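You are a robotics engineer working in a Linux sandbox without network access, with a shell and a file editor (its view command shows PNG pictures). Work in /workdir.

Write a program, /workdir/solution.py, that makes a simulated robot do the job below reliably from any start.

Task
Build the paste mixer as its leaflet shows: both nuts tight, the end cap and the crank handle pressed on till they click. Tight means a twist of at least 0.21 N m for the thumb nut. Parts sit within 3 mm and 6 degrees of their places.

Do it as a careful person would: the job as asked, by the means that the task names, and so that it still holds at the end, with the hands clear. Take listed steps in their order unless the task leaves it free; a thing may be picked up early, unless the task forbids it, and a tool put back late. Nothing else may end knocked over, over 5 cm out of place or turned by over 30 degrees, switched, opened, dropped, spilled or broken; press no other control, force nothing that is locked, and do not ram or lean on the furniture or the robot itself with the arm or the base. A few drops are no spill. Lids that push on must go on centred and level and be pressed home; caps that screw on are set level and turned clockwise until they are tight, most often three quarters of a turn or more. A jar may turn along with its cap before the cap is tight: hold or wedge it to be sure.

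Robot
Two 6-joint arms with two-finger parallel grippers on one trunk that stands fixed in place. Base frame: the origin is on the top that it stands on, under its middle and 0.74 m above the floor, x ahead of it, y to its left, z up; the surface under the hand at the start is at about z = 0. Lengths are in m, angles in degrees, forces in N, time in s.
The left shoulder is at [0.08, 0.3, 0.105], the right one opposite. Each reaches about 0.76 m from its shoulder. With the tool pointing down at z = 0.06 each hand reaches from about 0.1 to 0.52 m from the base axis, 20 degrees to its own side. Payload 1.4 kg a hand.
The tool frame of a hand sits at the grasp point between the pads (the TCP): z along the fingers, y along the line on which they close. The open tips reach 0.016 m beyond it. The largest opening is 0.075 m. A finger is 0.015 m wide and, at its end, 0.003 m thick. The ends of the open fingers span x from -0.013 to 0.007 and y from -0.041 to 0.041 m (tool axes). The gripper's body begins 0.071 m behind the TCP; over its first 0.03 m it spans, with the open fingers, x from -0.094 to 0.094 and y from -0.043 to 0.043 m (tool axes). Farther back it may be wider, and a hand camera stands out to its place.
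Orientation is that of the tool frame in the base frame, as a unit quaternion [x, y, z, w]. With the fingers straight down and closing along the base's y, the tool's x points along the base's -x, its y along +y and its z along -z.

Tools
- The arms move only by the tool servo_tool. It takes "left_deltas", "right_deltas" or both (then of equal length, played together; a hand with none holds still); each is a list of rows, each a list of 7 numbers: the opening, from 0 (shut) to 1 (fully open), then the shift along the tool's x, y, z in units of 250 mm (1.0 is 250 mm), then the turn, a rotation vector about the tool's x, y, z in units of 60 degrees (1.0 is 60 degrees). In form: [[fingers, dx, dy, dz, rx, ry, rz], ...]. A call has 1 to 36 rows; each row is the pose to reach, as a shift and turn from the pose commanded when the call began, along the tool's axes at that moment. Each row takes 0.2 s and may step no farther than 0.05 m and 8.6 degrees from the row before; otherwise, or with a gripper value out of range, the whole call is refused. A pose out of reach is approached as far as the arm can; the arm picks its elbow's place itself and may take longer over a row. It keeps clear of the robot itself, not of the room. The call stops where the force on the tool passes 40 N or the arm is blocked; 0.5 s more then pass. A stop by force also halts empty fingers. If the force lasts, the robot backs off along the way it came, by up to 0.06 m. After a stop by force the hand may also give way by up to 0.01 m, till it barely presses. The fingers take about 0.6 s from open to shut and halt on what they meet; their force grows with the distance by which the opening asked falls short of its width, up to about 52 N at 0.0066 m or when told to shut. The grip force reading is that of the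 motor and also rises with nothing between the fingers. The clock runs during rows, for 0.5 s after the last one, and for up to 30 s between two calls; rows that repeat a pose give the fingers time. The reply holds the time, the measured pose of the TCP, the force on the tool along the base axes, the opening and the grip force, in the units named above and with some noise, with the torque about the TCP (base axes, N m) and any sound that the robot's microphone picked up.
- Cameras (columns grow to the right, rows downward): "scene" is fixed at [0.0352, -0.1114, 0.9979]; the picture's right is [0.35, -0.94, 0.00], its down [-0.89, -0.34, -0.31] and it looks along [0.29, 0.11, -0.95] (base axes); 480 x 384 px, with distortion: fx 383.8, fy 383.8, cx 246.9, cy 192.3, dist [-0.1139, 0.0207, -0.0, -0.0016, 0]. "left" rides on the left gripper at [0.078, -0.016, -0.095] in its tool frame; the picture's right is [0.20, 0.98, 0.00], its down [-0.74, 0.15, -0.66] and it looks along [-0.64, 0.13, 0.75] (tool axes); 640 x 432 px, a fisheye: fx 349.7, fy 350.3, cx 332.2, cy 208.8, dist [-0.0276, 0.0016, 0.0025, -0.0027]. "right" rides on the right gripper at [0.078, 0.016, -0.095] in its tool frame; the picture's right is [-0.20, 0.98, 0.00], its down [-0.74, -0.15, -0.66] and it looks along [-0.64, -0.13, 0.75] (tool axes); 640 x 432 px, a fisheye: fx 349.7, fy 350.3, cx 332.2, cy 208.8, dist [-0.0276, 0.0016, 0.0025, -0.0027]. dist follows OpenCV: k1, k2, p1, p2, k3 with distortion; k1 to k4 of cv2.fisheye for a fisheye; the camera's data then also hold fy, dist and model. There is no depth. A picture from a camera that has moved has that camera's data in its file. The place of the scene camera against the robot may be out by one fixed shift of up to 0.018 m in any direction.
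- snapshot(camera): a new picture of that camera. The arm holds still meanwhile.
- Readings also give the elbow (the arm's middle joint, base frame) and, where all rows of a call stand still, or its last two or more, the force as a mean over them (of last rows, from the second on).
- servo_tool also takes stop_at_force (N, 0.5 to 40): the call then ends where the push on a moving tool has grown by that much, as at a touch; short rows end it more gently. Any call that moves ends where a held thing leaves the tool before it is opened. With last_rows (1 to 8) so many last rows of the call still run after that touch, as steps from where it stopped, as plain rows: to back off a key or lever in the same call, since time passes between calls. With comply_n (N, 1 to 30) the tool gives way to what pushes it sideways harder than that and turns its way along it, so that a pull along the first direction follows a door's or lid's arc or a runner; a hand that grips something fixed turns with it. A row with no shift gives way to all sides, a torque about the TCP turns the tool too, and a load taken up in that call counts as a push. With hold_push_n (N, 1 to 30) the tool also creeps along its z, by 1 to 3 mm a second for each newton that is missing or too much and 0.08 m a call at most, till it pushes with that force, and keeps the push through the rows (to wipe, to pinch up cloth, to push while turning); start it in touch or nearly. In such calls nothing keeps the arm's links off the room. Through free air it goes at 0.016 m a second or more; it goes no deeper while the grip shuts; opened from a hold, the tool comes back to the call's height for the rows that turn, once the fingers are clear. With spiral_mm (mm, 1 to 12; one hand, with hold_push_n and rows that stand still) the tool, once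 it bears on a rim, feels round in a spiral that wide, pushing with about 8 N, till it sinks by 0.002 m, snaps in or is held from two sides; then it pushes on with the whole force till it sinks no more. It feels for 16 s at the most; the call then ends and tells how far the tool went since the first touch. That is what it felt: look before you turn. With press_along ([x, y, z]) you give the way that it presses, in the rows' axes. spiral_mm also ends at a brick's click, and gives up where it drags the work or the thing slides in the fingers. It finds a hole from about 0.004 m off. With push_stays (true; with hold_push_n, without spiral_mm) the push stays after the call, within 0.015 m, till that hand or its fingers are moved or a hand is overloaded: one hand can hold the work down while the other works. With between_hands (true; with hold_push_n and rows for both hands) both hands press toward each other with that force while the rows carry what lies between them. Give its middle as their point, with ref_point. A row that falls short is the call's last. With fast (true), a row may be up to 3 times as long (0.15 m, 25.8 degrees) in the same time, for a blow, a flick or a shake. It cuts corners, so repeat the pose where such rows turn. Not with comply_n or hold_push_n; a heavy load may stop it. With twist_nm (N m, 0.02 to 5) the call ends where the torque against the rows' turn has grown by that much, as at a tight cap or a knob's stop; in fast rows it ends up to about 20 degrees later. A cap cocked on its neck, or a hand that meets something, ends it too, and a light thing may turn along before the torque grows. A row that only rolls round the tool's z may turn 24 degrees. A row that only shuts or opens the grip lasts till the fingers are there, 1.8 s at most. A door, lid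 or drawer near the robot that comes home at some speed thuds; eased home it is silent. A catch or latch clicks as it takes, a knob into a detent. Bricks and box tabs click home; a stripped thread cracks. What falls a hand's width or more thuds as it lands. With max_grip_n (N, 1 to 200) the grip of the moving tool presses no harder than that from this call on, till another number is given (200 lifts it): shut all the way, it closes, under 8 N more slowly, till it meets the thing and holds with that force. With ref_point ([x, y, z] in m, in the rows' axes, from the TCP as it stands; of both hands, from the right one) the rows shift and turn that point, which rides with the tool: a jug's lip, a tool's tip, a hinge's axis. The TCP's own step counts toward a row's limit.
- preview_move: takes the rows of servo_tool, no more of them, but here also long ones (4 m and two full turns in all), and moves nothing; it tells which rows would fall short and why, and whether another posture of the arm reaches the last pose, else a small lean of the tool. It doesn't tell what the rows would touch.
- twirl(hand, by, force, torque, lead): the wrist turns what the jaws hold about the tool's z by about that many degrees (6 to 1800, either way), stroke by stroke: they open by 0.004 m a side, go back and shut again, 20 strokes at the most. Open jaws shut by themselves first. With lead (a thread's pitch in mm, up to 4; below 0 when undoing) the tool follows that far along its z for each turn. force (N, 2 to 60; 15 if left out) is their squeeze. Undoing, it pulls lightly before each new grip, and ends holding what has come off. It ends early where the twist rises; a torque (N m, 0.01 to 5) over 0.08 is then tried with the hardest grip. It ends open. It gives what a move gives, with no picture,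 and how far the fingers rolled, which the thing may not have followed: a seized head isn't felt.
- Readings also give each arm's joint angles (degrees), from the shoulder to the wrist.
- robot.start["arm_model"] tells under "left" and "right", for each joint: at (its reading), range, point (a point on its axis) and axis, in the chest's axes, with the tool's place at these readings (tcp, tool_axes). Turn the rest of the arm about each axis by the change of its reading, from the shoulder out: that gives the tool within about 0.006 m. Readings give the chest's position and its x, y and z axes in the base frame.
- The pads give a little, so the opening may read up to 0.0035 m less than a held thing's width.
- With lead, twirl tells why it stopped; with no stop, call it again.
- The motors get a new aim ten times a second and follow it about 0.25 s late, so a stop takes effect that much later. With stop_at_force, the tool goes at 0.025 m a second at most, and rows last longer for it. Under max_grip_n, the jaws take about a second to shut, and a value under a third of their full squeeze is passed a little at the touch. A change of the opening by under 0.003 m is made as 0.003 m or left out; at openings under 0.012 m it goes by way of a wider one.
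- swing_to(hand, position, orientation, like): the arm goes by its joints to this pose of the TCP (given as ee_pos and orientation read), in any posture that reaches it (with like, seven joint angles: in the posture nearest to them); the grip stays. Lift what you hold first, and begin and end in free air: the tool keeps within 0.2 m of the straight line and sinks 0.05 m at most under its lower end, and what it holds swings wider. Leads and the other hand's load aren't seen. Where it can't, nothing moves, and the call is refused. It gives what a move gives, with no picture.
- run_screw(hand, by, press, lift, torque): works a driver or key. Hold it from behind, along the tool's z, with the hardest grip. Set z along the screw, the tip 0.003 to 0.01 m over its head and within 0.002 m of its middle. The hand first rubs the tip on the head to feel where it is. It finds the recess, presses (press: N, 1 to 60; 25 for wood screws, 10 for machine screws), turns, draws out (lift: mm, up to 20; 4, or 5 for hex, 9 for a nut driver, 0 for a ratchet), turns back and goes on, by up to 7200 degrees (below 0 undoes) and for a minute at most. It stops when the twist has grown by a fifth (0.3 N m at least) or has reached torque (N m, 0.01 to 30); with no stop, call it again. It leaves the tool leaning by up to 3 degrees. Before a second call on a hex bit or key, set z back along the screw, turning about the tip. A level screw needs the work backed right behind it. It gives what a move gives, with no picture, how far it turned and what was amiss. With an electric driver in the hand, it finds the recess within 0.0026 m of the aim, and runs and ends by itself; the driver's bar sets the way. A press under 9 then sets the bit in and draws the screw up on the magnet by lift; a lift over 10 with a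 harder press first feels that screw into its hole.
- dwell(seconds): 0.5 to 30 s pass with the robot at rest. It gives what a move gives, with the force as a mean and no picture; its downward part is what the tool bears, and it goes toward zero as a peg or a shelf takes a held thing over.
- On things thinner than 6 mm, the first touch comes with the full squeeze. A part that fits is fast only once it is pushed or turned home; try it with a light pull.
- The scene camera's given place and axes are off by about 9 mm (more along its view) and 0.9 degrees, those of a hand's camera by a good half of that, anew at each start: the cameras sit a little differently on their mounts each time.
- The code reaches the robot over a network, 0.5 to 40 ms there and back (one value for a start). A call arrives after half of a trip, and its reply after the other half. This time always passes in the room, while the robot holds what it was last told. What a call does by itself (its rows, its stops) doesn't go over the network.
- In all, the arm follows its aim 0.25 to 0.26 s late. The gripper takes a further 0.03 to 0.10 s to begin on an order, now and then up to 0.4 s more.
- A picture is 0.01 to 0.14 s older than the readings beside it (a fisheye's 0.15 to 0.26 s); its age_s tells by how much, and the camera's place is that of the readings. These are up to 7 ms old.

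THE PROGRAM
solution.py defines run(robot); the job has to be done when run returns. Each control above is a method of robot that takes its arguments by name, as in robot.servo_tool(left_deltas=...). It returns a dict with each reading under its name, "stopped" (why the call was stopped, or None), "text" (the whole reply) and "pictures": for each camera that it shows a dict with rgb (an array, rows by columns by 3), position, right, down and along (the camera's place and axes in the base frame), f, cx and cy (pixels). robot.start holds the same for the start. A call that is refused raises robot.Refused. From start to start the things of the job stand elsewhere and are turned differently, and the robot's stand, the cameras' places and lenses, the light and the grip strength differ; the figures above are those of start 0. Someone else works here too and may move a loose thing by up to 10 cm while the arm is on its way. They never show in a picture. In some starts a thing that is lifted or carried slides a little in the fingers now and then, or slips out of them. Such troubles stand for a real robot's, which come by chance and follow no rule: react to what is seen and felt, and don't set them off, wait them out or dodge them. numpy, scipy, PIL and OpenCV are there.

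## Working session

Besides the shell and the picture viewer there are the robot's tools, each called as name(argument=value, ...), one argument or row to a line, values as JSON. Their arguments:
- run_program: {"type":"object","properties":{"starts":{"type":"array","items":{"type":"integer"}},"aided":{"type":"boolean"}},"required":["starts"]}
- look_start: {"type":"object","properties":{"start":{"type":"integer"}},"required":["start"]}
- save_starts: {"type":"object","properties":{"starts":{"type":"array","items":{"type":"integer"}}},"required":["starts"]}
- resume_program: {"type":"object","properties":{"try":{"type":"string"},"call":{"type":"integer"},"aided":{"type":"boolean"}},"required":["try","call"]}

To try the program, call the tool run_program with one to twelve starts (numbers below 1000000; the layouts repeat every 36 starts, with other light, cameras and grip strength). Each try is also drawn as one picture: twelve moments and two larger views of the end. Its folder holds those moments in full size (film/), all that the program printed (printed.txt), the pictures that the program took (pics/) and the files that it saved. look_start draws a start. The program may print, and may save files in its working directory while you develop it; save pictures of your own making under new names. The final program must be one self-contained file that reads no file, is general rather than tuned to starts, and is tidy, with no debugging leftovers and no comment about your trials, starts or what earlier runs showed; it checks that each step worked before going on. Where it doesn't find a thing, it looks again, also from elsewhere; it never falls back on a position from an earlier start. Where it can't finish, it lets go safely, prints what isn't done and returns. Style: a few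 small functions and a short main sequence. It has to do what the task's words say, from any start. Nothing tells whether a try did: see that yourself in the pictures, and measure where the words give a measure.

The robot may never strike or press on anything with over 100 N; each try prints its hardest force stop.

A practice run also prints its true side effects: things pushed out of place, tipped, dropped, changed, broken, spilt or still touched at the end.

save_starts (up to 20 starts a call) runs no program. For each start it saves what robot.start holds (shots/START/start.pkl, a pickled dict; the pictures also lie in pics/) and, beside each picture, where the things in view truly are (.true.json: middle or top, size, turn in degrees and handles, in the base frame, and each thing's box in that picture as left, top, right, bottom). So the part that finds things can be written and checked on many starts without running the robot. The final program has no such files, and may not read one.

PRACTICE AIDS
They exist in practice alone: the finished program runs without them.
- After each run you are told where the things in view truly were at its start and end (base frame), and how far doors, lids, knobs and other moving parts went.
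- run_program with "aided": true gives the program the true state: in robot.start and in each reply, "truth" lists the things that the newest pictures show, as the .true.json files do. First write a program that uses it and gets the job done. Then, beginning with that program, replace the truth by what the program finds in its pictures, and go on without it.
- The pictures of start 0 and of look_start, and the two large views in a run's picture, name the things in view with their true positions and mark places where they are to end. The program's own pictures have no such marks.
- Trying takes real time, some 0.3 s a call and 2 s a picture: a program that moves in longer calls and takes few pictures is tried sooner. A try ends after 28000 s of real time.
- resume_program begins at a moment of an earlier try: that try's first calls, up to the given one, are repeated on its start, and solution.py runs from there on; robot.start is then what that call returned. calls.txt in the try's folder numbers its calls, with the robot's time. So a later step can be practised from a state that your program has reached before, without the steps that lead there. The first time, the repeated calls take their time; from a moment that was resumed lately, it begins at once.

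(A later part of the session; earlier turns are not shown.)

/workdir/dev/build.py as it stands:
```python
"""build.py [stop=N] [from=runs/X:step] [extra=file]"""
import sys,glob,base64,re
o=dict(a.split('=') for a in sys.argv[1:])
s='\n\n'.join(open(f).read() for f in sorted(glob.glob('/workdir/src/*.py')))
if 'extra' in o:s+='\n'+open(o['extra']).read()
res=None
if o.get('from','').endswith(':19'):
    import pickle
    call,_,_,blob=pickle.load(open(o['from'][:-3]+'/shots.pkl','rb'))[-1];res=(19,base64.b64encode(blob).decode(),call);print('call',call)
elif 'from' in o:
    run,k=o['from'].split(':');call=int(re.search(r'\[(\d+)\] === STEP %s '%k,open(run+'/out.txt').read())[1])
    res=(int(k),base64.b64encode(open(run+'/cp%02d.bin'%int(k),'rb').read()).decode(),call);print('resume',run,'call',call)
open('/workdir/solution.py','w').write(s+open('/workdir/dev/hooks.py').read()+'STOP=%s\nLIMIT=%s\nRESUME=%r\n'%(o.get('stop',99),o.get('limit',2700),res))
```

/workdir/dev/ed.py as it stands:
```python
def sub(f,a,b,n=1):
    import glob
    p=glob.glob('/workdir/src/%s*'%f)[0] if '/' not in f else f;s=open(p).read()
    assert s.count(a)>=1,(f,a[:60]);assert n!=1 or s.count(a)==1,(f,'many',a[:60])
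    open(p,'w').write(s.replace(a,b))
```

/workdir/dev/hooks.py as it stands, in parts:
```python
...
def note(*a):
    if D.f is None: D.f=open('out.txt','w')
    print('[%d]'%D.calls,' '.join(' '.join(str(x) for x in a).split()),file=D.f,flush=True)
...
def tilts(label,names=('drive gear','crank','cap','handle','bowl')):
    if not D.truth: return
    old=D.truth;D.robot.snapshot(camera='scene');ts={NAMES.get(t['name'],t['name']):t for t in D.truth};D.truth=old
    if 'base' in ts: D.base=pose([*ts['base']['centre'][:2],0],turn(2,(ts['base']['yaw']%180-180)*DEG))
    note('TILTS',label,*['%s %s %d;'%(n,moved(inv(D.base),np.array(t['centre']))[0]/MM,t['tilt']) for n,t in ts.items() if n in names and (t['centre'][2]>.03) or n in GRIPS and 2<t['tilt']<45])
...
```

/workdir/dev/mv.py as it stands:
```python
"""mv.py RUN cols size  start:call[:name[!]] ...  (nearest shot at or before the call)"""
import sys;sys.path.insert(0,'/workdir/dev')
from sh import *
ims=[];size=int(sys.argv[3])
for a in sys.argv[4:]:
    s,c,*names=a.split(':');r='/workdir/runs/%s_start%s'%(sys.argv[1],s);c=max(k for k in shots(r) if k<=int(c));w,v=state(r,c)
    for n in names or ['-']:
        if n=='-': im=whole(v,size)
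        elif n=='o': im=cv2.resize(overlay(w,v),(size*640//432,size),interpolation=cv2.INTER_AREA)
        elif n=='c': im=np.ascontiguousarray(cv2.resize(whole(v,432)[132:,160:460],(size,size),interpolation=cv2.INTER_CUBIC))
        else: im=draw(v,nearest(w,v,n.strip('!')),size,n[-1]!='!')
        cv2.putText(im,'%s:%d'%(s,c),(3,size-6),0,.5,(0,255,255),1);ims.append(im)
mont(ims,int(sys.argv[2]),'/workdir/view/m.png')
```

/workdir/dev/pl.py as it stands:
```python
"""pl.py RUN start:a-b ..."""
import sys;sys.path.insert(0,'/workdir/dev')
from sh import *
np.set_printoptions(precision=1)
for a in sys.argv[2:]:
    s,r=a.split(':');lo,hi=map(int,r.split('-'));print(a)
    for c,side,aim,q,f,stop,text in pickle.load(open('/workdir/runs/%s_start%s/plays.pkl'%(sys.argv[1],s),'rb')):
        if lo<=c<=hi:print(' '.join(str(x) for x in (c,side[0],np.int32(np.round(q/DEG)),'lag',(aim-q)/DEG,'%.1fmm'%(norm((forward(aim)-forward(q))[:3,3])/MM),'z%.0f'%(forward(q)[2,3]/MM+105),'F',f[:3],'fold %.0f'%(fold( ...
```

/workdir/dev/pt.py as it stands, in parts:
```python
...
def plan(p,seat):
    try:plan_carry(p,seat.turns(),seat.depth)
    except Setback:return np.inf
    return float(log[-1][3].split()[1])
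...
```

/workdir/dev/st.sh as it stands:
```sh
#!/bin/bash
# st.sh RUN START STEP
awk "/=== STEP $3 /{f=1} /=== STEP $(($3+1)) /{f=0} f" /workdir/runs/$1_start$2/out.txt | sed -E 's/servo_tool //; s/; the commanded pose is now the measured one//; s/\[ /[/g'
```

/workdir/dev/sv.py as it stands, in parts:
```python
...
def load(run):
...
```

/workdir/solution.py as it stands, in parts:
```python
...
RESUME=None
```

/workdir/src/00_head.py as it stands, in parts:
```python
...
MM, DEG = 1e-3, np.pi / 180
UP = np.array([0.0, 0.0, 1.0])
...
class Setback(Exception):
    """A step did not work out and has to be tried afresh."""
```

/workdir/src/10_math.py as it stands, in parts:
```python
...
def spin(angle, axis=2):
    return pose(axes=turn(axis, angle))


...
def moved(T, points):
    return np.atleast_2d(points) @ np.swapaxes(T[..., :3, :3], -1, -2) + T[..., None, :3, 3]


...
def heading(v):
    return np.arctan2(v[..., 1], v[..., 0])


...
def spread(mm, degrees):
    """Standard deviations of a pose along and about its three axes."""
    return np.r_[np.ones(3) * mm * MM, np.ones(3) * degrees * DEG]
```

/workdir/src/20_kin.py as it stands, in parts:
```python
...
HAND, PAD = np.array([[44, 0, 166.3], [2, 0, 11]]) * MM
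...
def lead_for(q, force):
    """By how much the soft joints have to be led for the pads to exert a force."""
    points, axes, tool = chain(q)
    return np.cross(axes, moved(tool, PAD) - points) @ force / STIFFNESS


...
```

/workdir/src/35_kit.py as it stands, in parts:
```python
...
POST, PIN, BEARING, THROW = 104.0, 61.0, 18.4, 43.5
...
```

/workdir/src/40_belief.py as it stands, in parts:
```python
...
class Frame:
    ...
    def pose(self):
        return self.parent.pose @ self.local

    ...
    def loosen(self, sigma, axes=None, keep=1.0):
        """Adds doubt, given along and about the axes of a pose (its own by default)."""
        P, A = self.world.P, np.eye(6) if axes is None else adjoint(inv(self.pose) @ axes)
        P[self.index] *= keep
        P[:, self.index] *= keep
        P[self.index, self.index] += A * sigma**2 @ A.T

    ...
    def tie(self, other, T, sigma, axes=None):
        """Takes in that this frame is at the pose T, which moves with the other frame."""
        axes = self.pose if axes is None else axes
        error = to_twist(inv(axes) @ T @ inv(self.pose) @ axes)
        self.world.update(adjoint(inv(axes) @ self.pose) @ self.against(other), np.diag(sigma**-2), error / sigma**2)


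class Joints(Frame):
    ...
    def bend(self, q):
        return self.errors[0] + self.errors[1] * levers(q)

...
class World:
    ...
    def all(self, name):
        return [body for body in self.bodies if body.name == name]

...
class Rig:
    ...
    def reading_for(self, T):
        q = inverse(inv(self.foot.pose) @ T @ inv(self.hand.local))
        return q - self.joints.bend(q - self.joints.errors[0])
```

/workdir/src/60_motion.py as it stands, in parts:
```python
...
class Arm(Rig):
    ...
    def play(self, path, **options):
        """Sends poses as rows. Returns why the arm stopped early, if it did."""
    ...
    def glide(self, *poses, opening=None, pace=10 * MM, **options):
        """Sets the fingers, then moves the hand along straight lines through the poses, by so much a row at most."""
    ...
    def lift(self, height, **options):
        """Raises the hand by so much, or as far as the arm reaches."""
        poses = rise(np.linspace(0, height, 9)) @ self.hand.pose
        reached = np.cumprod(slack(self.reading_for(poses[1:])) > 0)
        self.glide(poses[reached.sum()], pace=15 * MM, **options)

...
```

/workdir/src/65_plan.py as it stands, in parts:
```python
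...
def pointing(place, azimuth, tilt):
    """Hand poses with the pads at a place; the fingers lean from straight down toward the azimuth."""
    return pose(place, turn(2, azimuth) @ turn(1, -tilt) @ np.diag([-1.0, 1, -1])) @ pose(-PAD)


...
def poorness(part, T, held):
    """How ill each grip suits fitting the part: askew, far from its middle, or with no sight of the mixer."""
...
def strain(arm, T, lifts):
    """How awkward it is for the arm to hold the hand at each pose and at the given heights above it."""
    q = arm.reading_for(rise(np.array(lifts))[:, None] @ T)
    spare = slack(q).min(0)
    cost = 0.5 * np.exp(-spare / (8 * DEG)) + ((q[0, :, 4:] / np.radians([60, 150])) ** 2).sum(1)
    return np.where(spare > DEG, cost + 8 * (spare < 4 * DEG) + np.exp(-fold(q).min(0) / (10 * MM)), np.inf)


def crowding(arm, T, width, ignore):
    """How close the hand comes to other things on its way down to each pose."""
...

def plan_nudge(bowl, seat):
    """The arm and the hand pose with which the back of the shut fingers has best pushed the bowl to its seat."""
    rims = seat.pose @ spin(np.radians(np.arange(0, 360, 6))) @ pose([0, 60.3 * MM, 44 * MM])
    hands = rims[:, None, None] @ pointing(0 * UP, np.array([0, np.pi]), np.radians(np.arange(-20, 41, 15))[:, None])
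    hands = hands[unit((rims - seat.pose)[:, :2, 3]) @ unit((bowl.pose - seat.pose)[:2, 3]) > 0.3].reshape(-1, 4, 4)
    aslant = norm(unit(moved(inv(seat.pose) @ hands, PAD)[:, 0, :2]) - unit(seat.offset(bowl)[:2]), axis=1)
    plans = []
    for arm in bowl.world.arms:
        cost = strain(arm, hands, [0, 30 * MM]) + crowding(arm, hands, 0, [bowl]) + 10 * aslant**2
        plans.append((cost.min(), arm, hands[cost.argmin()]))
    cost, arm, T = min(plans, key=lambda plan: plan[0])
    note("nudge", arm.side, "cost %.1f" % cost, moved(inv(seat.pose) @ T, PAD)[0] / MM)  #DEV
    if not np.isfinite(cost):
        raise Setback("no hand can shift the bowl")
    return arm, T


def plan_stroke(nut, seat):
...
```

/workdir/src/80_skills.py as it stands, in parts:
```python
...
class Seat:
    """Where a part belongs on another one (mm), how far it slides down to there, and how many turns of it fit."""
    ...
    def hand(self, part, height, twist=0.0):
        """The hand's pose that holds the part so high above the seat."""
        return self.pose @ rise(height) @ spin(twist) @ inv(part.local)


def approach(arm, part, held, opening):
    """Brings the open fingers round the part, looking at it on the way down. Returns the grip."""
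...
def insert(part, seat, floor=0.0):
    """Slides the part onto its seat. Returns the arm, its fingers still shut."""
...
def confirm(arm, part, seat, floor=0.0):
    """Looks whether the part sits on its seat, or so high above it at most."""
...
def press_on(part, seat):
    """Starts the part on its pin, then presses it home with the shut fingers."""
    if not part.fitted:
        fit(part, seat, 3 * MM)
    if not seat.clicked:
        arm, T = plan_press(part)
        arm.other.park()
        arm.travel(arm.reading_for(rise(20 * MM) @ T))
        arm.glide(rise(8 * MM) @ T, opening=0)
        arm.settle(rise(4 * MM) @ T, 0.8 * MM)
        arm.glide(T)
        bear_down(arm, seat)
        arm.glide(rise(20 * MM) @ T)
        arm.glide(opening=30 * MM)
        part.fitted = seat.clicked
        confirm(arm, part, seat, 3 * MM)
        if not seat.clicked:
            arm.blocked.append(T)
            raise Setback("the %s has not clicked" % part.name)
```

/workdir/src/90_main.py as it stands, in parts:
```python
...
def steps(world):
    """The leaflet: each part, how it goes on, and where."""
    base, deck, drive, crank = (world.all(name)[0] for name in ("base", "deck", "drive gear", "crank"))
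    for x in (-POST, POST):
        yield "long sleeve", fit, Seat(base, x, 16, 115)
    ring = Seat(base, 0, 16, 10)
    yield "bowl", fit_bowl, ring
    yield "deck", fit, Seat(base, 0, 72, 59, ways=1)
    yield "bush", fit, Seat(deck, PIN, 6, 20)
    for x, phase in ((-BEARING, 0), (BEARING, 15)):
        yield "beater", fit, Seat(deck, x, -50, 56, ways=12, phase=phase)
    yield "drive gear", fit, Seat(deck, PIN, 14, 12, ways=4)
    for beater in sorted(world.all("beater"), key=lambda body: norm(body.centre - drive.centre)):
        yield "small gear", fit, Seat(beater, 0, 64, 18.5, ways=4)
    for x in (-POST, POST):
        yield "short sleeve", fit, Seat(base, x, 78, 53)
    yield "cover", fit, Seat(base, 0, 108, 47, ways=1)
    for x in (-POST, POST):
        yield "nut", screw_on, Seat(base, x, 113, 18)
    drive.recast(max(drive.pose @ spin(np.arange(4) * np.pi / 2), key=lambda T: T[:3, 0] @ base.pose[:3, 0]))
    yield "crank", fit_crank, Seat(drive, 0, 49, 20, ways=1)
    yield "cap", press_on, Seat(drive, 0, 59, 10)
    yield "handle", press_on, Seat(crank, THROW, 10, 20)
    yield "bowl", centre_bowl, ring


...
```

```bash
cd /workdir && dev/st.sh 043 195 9 | head -14 | cut -c1-200; python3 dev/pl.py 043 195:616-623 | cut -c1-220; dev/st.sh 043 224 16 | cut -c1-170 | sed -n '8,42p'
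```

```text
[607] === STEP 9 small gear t 654 real 825 cpu 56
[607] plan small gear left cost 1.0 2 tilt 17 aside 0
[611] seen 0.55
[611] square ['0.66', '0.16', '0.15']
[614] seen 0.62
[614] square ['0.63', '0.14', '0.14']
[621] !! stopped in row 1 (left hand): the force on the tool passed its limit at 40 N (the readings are from after the
[621] gripped small gear width 25.2 off [0.9 -0.1 0.2] | err [0.3 -3.1 1.2] tilt 0/0 dyaw -0
[624] drift [0.4 0.1 -1.1 -0.5 -0.5 0.2]
[625] after [0.6 0.5 0.4 -0.3 -0.1 0. ]
[628] locate small gear 0.75 (array([60.2, -147.8, 0. ]), False)
[637] locate small gear 0.62 (array([60.3, -146.4, 0. ]), False)
[637] SETBACK the fingers met something wider than the small gear
[637] plan small gear left cost 1.1 2 tilt 25 aside 0
195:616-623
616 l [-90 34 81 47 4 11] lag [-0.1 0.3 0.6 -0.8 -0.6 -0.1] 4.9mm z38 F [ 0.6 0. -0.1] fold 191 
617 l [-90 34 81 47 3 11] lag [ 0. 0.4 -0.1 -0.1 -0.1 0.1] 2.9mm z35 F [ 0.1 -4.1 -0.2] fold 192 
618 l [-90 34 81 47 3 11] lag [ 0. 0.4 0.2 -0.5 -0. 0.1] 3.3mm z34 F [ 0.6 -1.7 0.2] fold 192 
621 l [-90 33 81 46 3 11] lag [ 0. 0. -0. -0. 0. 0.] 0.0mm z35 F [ 0.6 -0.7 -0.4] fold 192 stopped in row 1 (le
622 l [-90 33 82 46 3 11] lag [ 0. 0.1 -0.3 0.1 -0.1 0. ] 1.2mm z34 F [-0.1 -1.9 0.8] fold 192 
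623 l [-90 33 76 53 3 11] lag [ 0.1 -0.3 -0.9 0.8 0.1 0.1] 6.9mm z62 F [ 0.7 0.1 -1.7] fold 178 
[978] parent 0.88 [60.8 -0.3 14. 0. 1.9 0. ] | err [0.9 0.6 1. ] tilt 2/1 dyaw 0
[982] held 0.99 [0.1 0. -0.1 0. -0.2 -0.1] w 16.6 mixer 0.60 | -
[982] parent 0.89 [60.7 -0.3 14. 0.1 1.7 0.1] | err [0.7 0.5 1. ] tilt 2/1 dyaw 0
[984] lined up [0.5 -0. 12.2]
[986] sunk [2.6 1.2 1.6] twist 0 [3.2, 1.8, 6.0] | -
[990] FITTED cap 0.99 [1.7 1.4 1.7 0.1 -0.8 -0. ] | -
[990] press right cost 0.8 tilt 20 [0. 5.4 3.9 4. -0. 0. ]
[996] press 3 [-0. -0.6 -0.4] [-1.2, -1.2, 1.5] [(0.148, -90.0, 2)]
[997] press 6 [-0.3 -0.2 -0.7] [1.3, 1.9, 5.7] [(0.148, -90.0, 2)]
[998] press 9 [-0.7 0. -1. ] [4.7, 3.1, 9.6] [(0.148, -90.0, 2)]
[999] press 12 [0.3 -0.8 -1.2] [1.2, 1.1, 11.0] [(0.148, -90.0, 2)]
[1000] press 15 [0.1 -0.7 -1.5] [0.1, 0.1, 10.8] [(0.148, -90.0, 2)]
[1001] press 18 [-0.8 -0.1 -2. ] [0.7, 0.4, 13.3] [(0.148, -90.0, 2)]
[1002] press 21 [0.6 -0.9 -3. ] [1.8, 2.1, 17.0] [(0.148, -90.0, 2)]
[1003] press 24 [-0.5 -0.1 -3.5] [-3.5, -4.5, 15.3] [(0.148, -90.0, 2)]
[1004] press 27 [-0.4 -0.7 -3.7] [-0.5, 0.3, 20.8] [(0.148, -90.0, 2)]
[1005] press 30 [-0.8 -2. -6. ] [-0.9, -1.3, 21.6] [(0.148, -90.0, 2)]
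[1006] press 33 [-1.8 -0.8 -8.2] [1.8, -0.2, 26.2] [(0.148, -90.0, 2)]
[1007] press 36 [-1.4 -1.9 -10.3] [-0.1, -1.0, 27.8] [(0.149, -90.0, 2)]
[1008] press 39 [-1.6 -2.1 -10.6] [-1.7, -1.8, 29.6] [(0.149, -90.0, 2)]
[1013] FITTED cap 0.96 [0.9 0.8 1.9 0.1 -0.6 -0.1] | -
[1013] SETBACK the cap has not clicked
[1013] press right cost 1.8 tilt 25 [0. 5.4 4. 4.8 -3.6 0.2]
[1021] press 3 [-0.2 0.5 -0.2] [0.8, 1.3, 3.0] [(0.148, -90.0, 2)]
[1022] press 6 [-0.3 0.3 -0.7] [-0.1, -1.2, 2.3] [(0.148, -90.0, 2)]
[1023] press 9 [-0.7 0.1 -1.1] [-1.3, -1.4, 6.0] [(0.148, -90.0, 2)]
[1024] press 12 [-1.4 1.1 -1.7] [-2.5, -4.1, 6.4] [(0.148, -90.0, 2)]
[1025] press 15 [-0.6 -0.5 -1.9] [-2.9, -2.9, 8.0] [(0.148, -90.0, 2)]
[1026] press 18 [-2. 1. -2.3] [-1.7, -4.0, 10.6] [(0.148, -90.0, 2)]
[1027] press 21 [-1.2 0.4 -2.8] [1.1, 0.8, 16.9] [(0.148, -90.0, 2)]
[1028] !! None [('heard', 'snap')]
[1028] press 24 [-2.3 -0.2 -3.8] [-2.0, -1.9, 15.6] [(0.148, -89.0, 2)]
[1033] FITTED cap 0.99 [0.9 1.4 1. -0. -0.6 -0. ] | -
```

```bash
cd /workdir && python3 dev/mv.py 043 4 260 195:611:small 195:614:small 195:620:small! 195:620:- 195:628:small 195:634:small 224:990:cap 224:1013:cap 2>&1 | tail -3; python3 - <<'E'
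import pickle
for p in pickle.load(open('/workdir/runs/043_start195/plays.pkl','rb')):
    if p[0]==621: print(p[-1][:900])
E
```

```text
t: 666.4
left_ee_pos: [0.0608, -0.1496, 0.0352]
left_orientation: [0.763, 0.625, -0.124, 0.109]
left_force: [0.6, -0.7, -0.4]
left_mean force: [-0.07, 0.01, 2.39]
left_moment: [0.03, 0.02, 0.01]
left_grip_width: 0.0252
left_grip_force: 0.1
left_joint angles: [89.8, 33.5, 0.0, 81.4, 46.4, 86.9, -11.0]
left_elbow: [0.0613, 0.1338, 0.325]
right_ee_pos: [0.1738, -0.3516, 0.2033]
right_orientation: [0.213, 0.954, -0.047, 0.203]
right_force: [0.7, 0.6, 0.0]
right_mean force: [0.77, 0.23, 0.78]
right_moment: [-0.06, 0.01, 0.02]
right_grip_width: 0.0248
right_grip_force: 0.1
right_joint angles: [-23.8, -39.6, 0.0, 111.8, 83.6, 90.7, 1.2]
right_elbow: [-0.076, -0.2399, 0.3091]
left joints allow a turn about the tool's z of: [110.0, -130.0]
chest position: [-0.0, 0.0, 0.1051]
chest axes: [[1.0, 0.0, 0.0], [0.0, 1.0, 0.0], [0.0, 0.0, 1.0]]
stops so far: 1, the hardest at 40 N
stopped in row 1 (left
```

View /workdir/view/m.png

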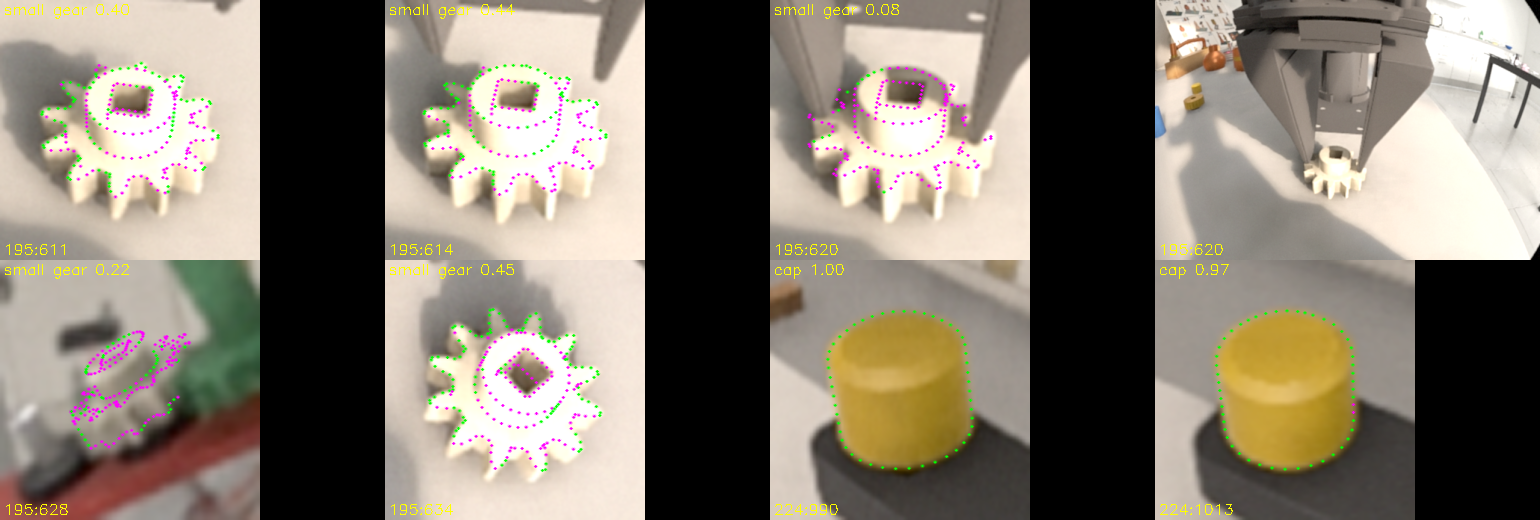

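```bash
cd /workdir && python3 - <<'E'
import sys;sys.path.insert(0,'dev')
from ed import sub
sub('65','''def plan_nudge(bowl, seat):''','''def cheapest(world, hands, cost, task):
    """The arm and the hand pose that do a task at the least cost."""
    costs = np.array([cost(arm) for arm in world.arms])
    side, index = np.unravel_index(costs.argmin(), costs.shape)
    note(task, world.arms[side].side, "cost %.1f" % costs.min(), "tilt", round(np.arccos(-hands[index, 2, 2]) / DEG))  #DEV
    if not np.isfinite(costs.min()):
        raise Setback("no hand can " + task)
    return world.arms[side], hands[index]


def plan_nudge(bowl, seat):''')
sub('65','''    plans = []
    for arm in bowl.world.arms:
        cost = strain(arm, hands, [0, 30 * MM]) + crowding(arm, hands, 0, [bowl]) + 10 * aslant**2
        plans.append((cost.min(), arm, hands[cost.argmin()]))
    cost, arm, T = min(plans, key=lambda plan: plan[0])
    note("nudge", arm.side, "cost %.1f" % cost, moved(inv(seat.pose) @ T, PAD)[0] / MM)  #DEV
    if not np.isfinite(cost):
        raise Setback("no hand can shift the bowl")
    return arm, T
''','''    cost = lambda arm: strain(arm, hands, [0, 30 * MM]) + crowding(arm, hands, 0, [bowl]) + 10 * aslant**2
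    return cheapest(bowl.world, hands, cost, "shift the bowl")
''')
sub('65','''    plans = []
    for arm in part.world.arms:
        cost = strain(arm, hands, [-15 * MM, 25 * MM]) + crowding(arm, hands, 30 * MM, [part])
        cost += [(norm(lead_for(q, 25 * UP)[3:]) / (6 * DEG)) ** 2 for q in arm.reading_for(hands)]
        plans.append((cost.min(), arm, hands[cost.argmin()]))
    cost, arm, T = min(plans, key=lambda plan: plan[0])
    note("press", arm.side, "cost %.1f" % cost, "tilt", round(np.arccos(-T[2, 2]) / DEG), lead_for(arm.reading_for(T), -25 * UP) / DEG)  #DEV
    if not np.isfinite(cost):
        raise Setback("no hand can press the " + part.name)
    return arm, T
''','''    bend = lambda arm: np.array([norm(lead_for(q, 25 * UP)[3:]) for q in arm.reading_for(hands)]) / (6 * DEG)
    cost = lambda arm: strain(arm, hands, [-15 * MM, 25 * MM]) + crowding(arm, hands, 30 * MM, [part]) + bend(arm) ** 2
    return cheapest(part.world, hands, cost, "press the " + part.name)


def plan_pull(handle):
    """The arm and the hand pose that best grip the fitted handle, across the crank."""
    azimuths = heading(handle.parent.pose[:3, 0]) + np.radians(np.add.outer([0, 180], np.arange(-45, 46, 15))).ravel()
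    hands = pointing(moved(handle.pose, 22 * MM * UP)[0], azimuths, np.radians(np.arange(-20, 61, 5))[:, None]).reshape(-1, 4, 4)
    askew = (hands[:, :3, 1] @ handle.parent.pose[:3, 0]) ** 2 + poorness(handle, handle.pose, inv(handle.pose) @ hands)
    cost = lambda arm: strain(arm, hands, [0, 40 * MM]) + crowding(arm, hands, 36 * MM, [handle]) + askew
    return cheapest(handle.world, hands, cost, "pull the handle")
''')
sub('80','''            raise Setback("the %s has not clicked" % part.name)''','''            raise Setback("the %s has not clicked" % part.name)


def level_crank(handle, seat):
    """Pressing the handle on wedges the crank askew within its play. A light pull sets it level again."""
    arm, T = plan_pull(handle)
    handle.trusted = True
    approach(arm, handle, inv(handle.pose) @ T, 36 * MM)
    hub = seat.parent.pose
    arm.glide(opening=0, max_grip_n=15)
    tilts("before")  #DEV
    arm.glide(hub @ spin(-7 * DEG, 1) @ inv(hub) @ arm.hand.pose, pace=2 * MM)
    tilts("pulled")  #DEV
    arm.lift(35 * MM, opening=36 * MM)
    seat.parent.loosen(spread([1, 1, 0.3], [1, 2, 3]))
    confirm(arm, handle, seat)''')
sub('90','''    yield "handle", press_on, Seat(crank, THROW, 10, 20)
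''','''    pin = Seat(crank, THROW, 10, 20)
    yield "handle", press_on, pin
    yield "handle", level_crank, pin
''')
sub('/workdir/dev/build.py',"':19'","':20'");sub('/workdir/dev/build.py',"res=(19,","res=(20,")
E
python3 dev/build.py from=runs/043_start234:18
```

```text
resume runs/043_start234 call 1087
```

```bash
cd /workdir && cat >> dev/hooks.py <<'E'
_inst=install
def install(world,name,skill,seat):
    if RESUME and not seat.part and all(b.fitted for b in world.all(name)): seat.part=world.all(name)[0]
    _inst(world,name,skill,seat)
E
python3 dev/build.py from=runs/043_start234:18
```

```text
resume runs/043_start234 call 1087
```

resume_program(
  try="043_start234",
  call=1087,
  aided=true,
)

```text
start 234: the program ran to its end; ended at 1242 s after 26 calls; force stops 0; side effects: none; picture: runs/044_start234/film.png
truly, at the start (base frame, m): mixer base middle [0.355, 0.33, 0.066], turned -90.0 degrees; gear deck middle [0.368, 0.609, 0.025], turned -80.0 degrees; gear cover middle [0.449, 0.624, 0.015], turned -80.0 degrees; long sleeve middle [0.236, 0.121, 0.028], turned -56.0 degrees; short sleeve middle [0.34, 0.126, 0.015], turned 169.0 degrees; beater middle [0.11, 0.163, 0.013], turned 65.0 degrees; small gear middle [0.099, 0.061, 0.01], turned -19.0 degrees; long sleeve middle [0.275, 0.51, 0.028], turned -133.0 degrees; short sleeve middle [0.26, 0.443, 0.015], turned 79.0 degrees; beater middle [0.584, 0.063, 0.013], turned -40.0 degrees; small gear middle [0.236, 0.316, 0.01], turned -113.0 degrees; bush middle [0.319, 0.081, 0.004], turned -35.0 degrees; drive gear middle [0.283, 0.001, 0.035], turned -63.0 degrees; crank arm middle [0.487, 0.408, 0.015], turned 138.0 degrees; thumb nut middle [0.226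, 0.242, 0.007], turned -15.0 degrees; thumb nut middle [0.5, 0.265, 0.007], turned -14.0 degrees
truly, at the end (base frame, m): mixer base middle [0.355, 0.33, 0.066], turned -90.0 degrees; mixer bowl middle [0.354, 0.33, 0.04], turned 57.0 degrees; gear deck middle [0.356, 0.33, 0.085], turned -90.0 degrees; gear cover middle [0.355, 0.331, 0.11], turned -90.0 degrees; long sleeve middle [0.355, 0.226, 0.044], turned 79.0 degrees; drive gear middle [0.355, 0.269, 0.121], turned -7.0 degrees; crank arm middle [0.351, 0.246, 0.148], turned -97.0 degrees; thumb nut middle [0.355, 0.434, 0.12], turned 25.0 degrees; crank handle middle [0.348, 0.223, 0.156], turned -124.0 degrees; end cap middle [0.354, 0.268, 0.153], turned 158.0 degrees; boiler middle [0.27, -0.34, 0.033], turned -90.0 degrees; column middle [0.265, -0.235, 0.024], turned -90.0 degrees; petal basket middle [0.375, -0.35, 0.025], turned -90.0 degrees; dome middle [0.365, -0.255, 0.029], turned -90.0 degrees; swan neck middle [0.465, -0.28, 0.058], turned -90.0 degrees; neck block middle [0.465, -0.295, 0.025], turned -90.0 degrees
The paste mixer is built.
```

```bash
cd /workdir; cat $(ls -d runs/* | tail -1)/out.txt | cut -c1-220
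```

```text
[1087] === STEP 18 handle t 0 real 0 cpu 1
[1087] pull the handle left cost 1.1 tilt 15
[1088] BOWL [-1. 0.] 57.0 [355. 330.] -90.0 0
[1091] seen 0.97
[1094] seen 1.00
[1103] TILTS before bowl [ 0. -1. 40.] 0; drive gear [ 61. 0. 121.] 3; crank [ 84. -4. 148.] 7; handle [107. -7. 156.] 7; cap [ 62. -1. 153.] 3;
[1105] TILTS pulled bowl [ 0. -1. 40.] 0; drive gear [ 61. 0. 120.] 1; crank [ 81. -2. 150.] 1; handle [104. -5. 161.] 1; cap [ 61. 0. 153.] 1;
[1108] FITTED handle 0.83 [ -2.1 -5.3 -0.3 5. -1.8 134.8] | err [-0.2 -0.3 0.9] tilt 8/5
[1108] === STEP 19 bowl t 1233 real 25 cpu 2
[1111] RIM [ 1.2 -0.5 0. ] | err [1.2 0.5 0. ] tilt 0/0
[1113] TILTS end bowl [ 0. -1. 40.] 0; drive gear [ 61. 0. 121.] 2; crank [ 84. -4. 148.] 5; handle [107. -7. 156.] 5; cap [ 62. -1. 153.] 2;
[1113] END t 1242 real 30 cpu 2
```

```bash
cd /workdir && python3 - <<'E'
import sys;sys.path.insert(0,'dev')
from ed import sub
sub('80','''    seat.parent.loosen(spread([1, 1, 0.3], [1, 2, 3]))
    confirm(arm, handle, seat)''','''    seat.parent.loosen(spread([1, 1, 0.3], [1, 2, 8]))
    handle.tie(seat.parent, seat.pose, spread(0.5, [9, 9, 99]))
    confirm(arm, handle, seat)''')
E
cp -r src bak/src_045; python3 dev/build.py limit=4200; rm -rf runs/037_*/film runs/038_*/film
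```

```text
(no output)
```

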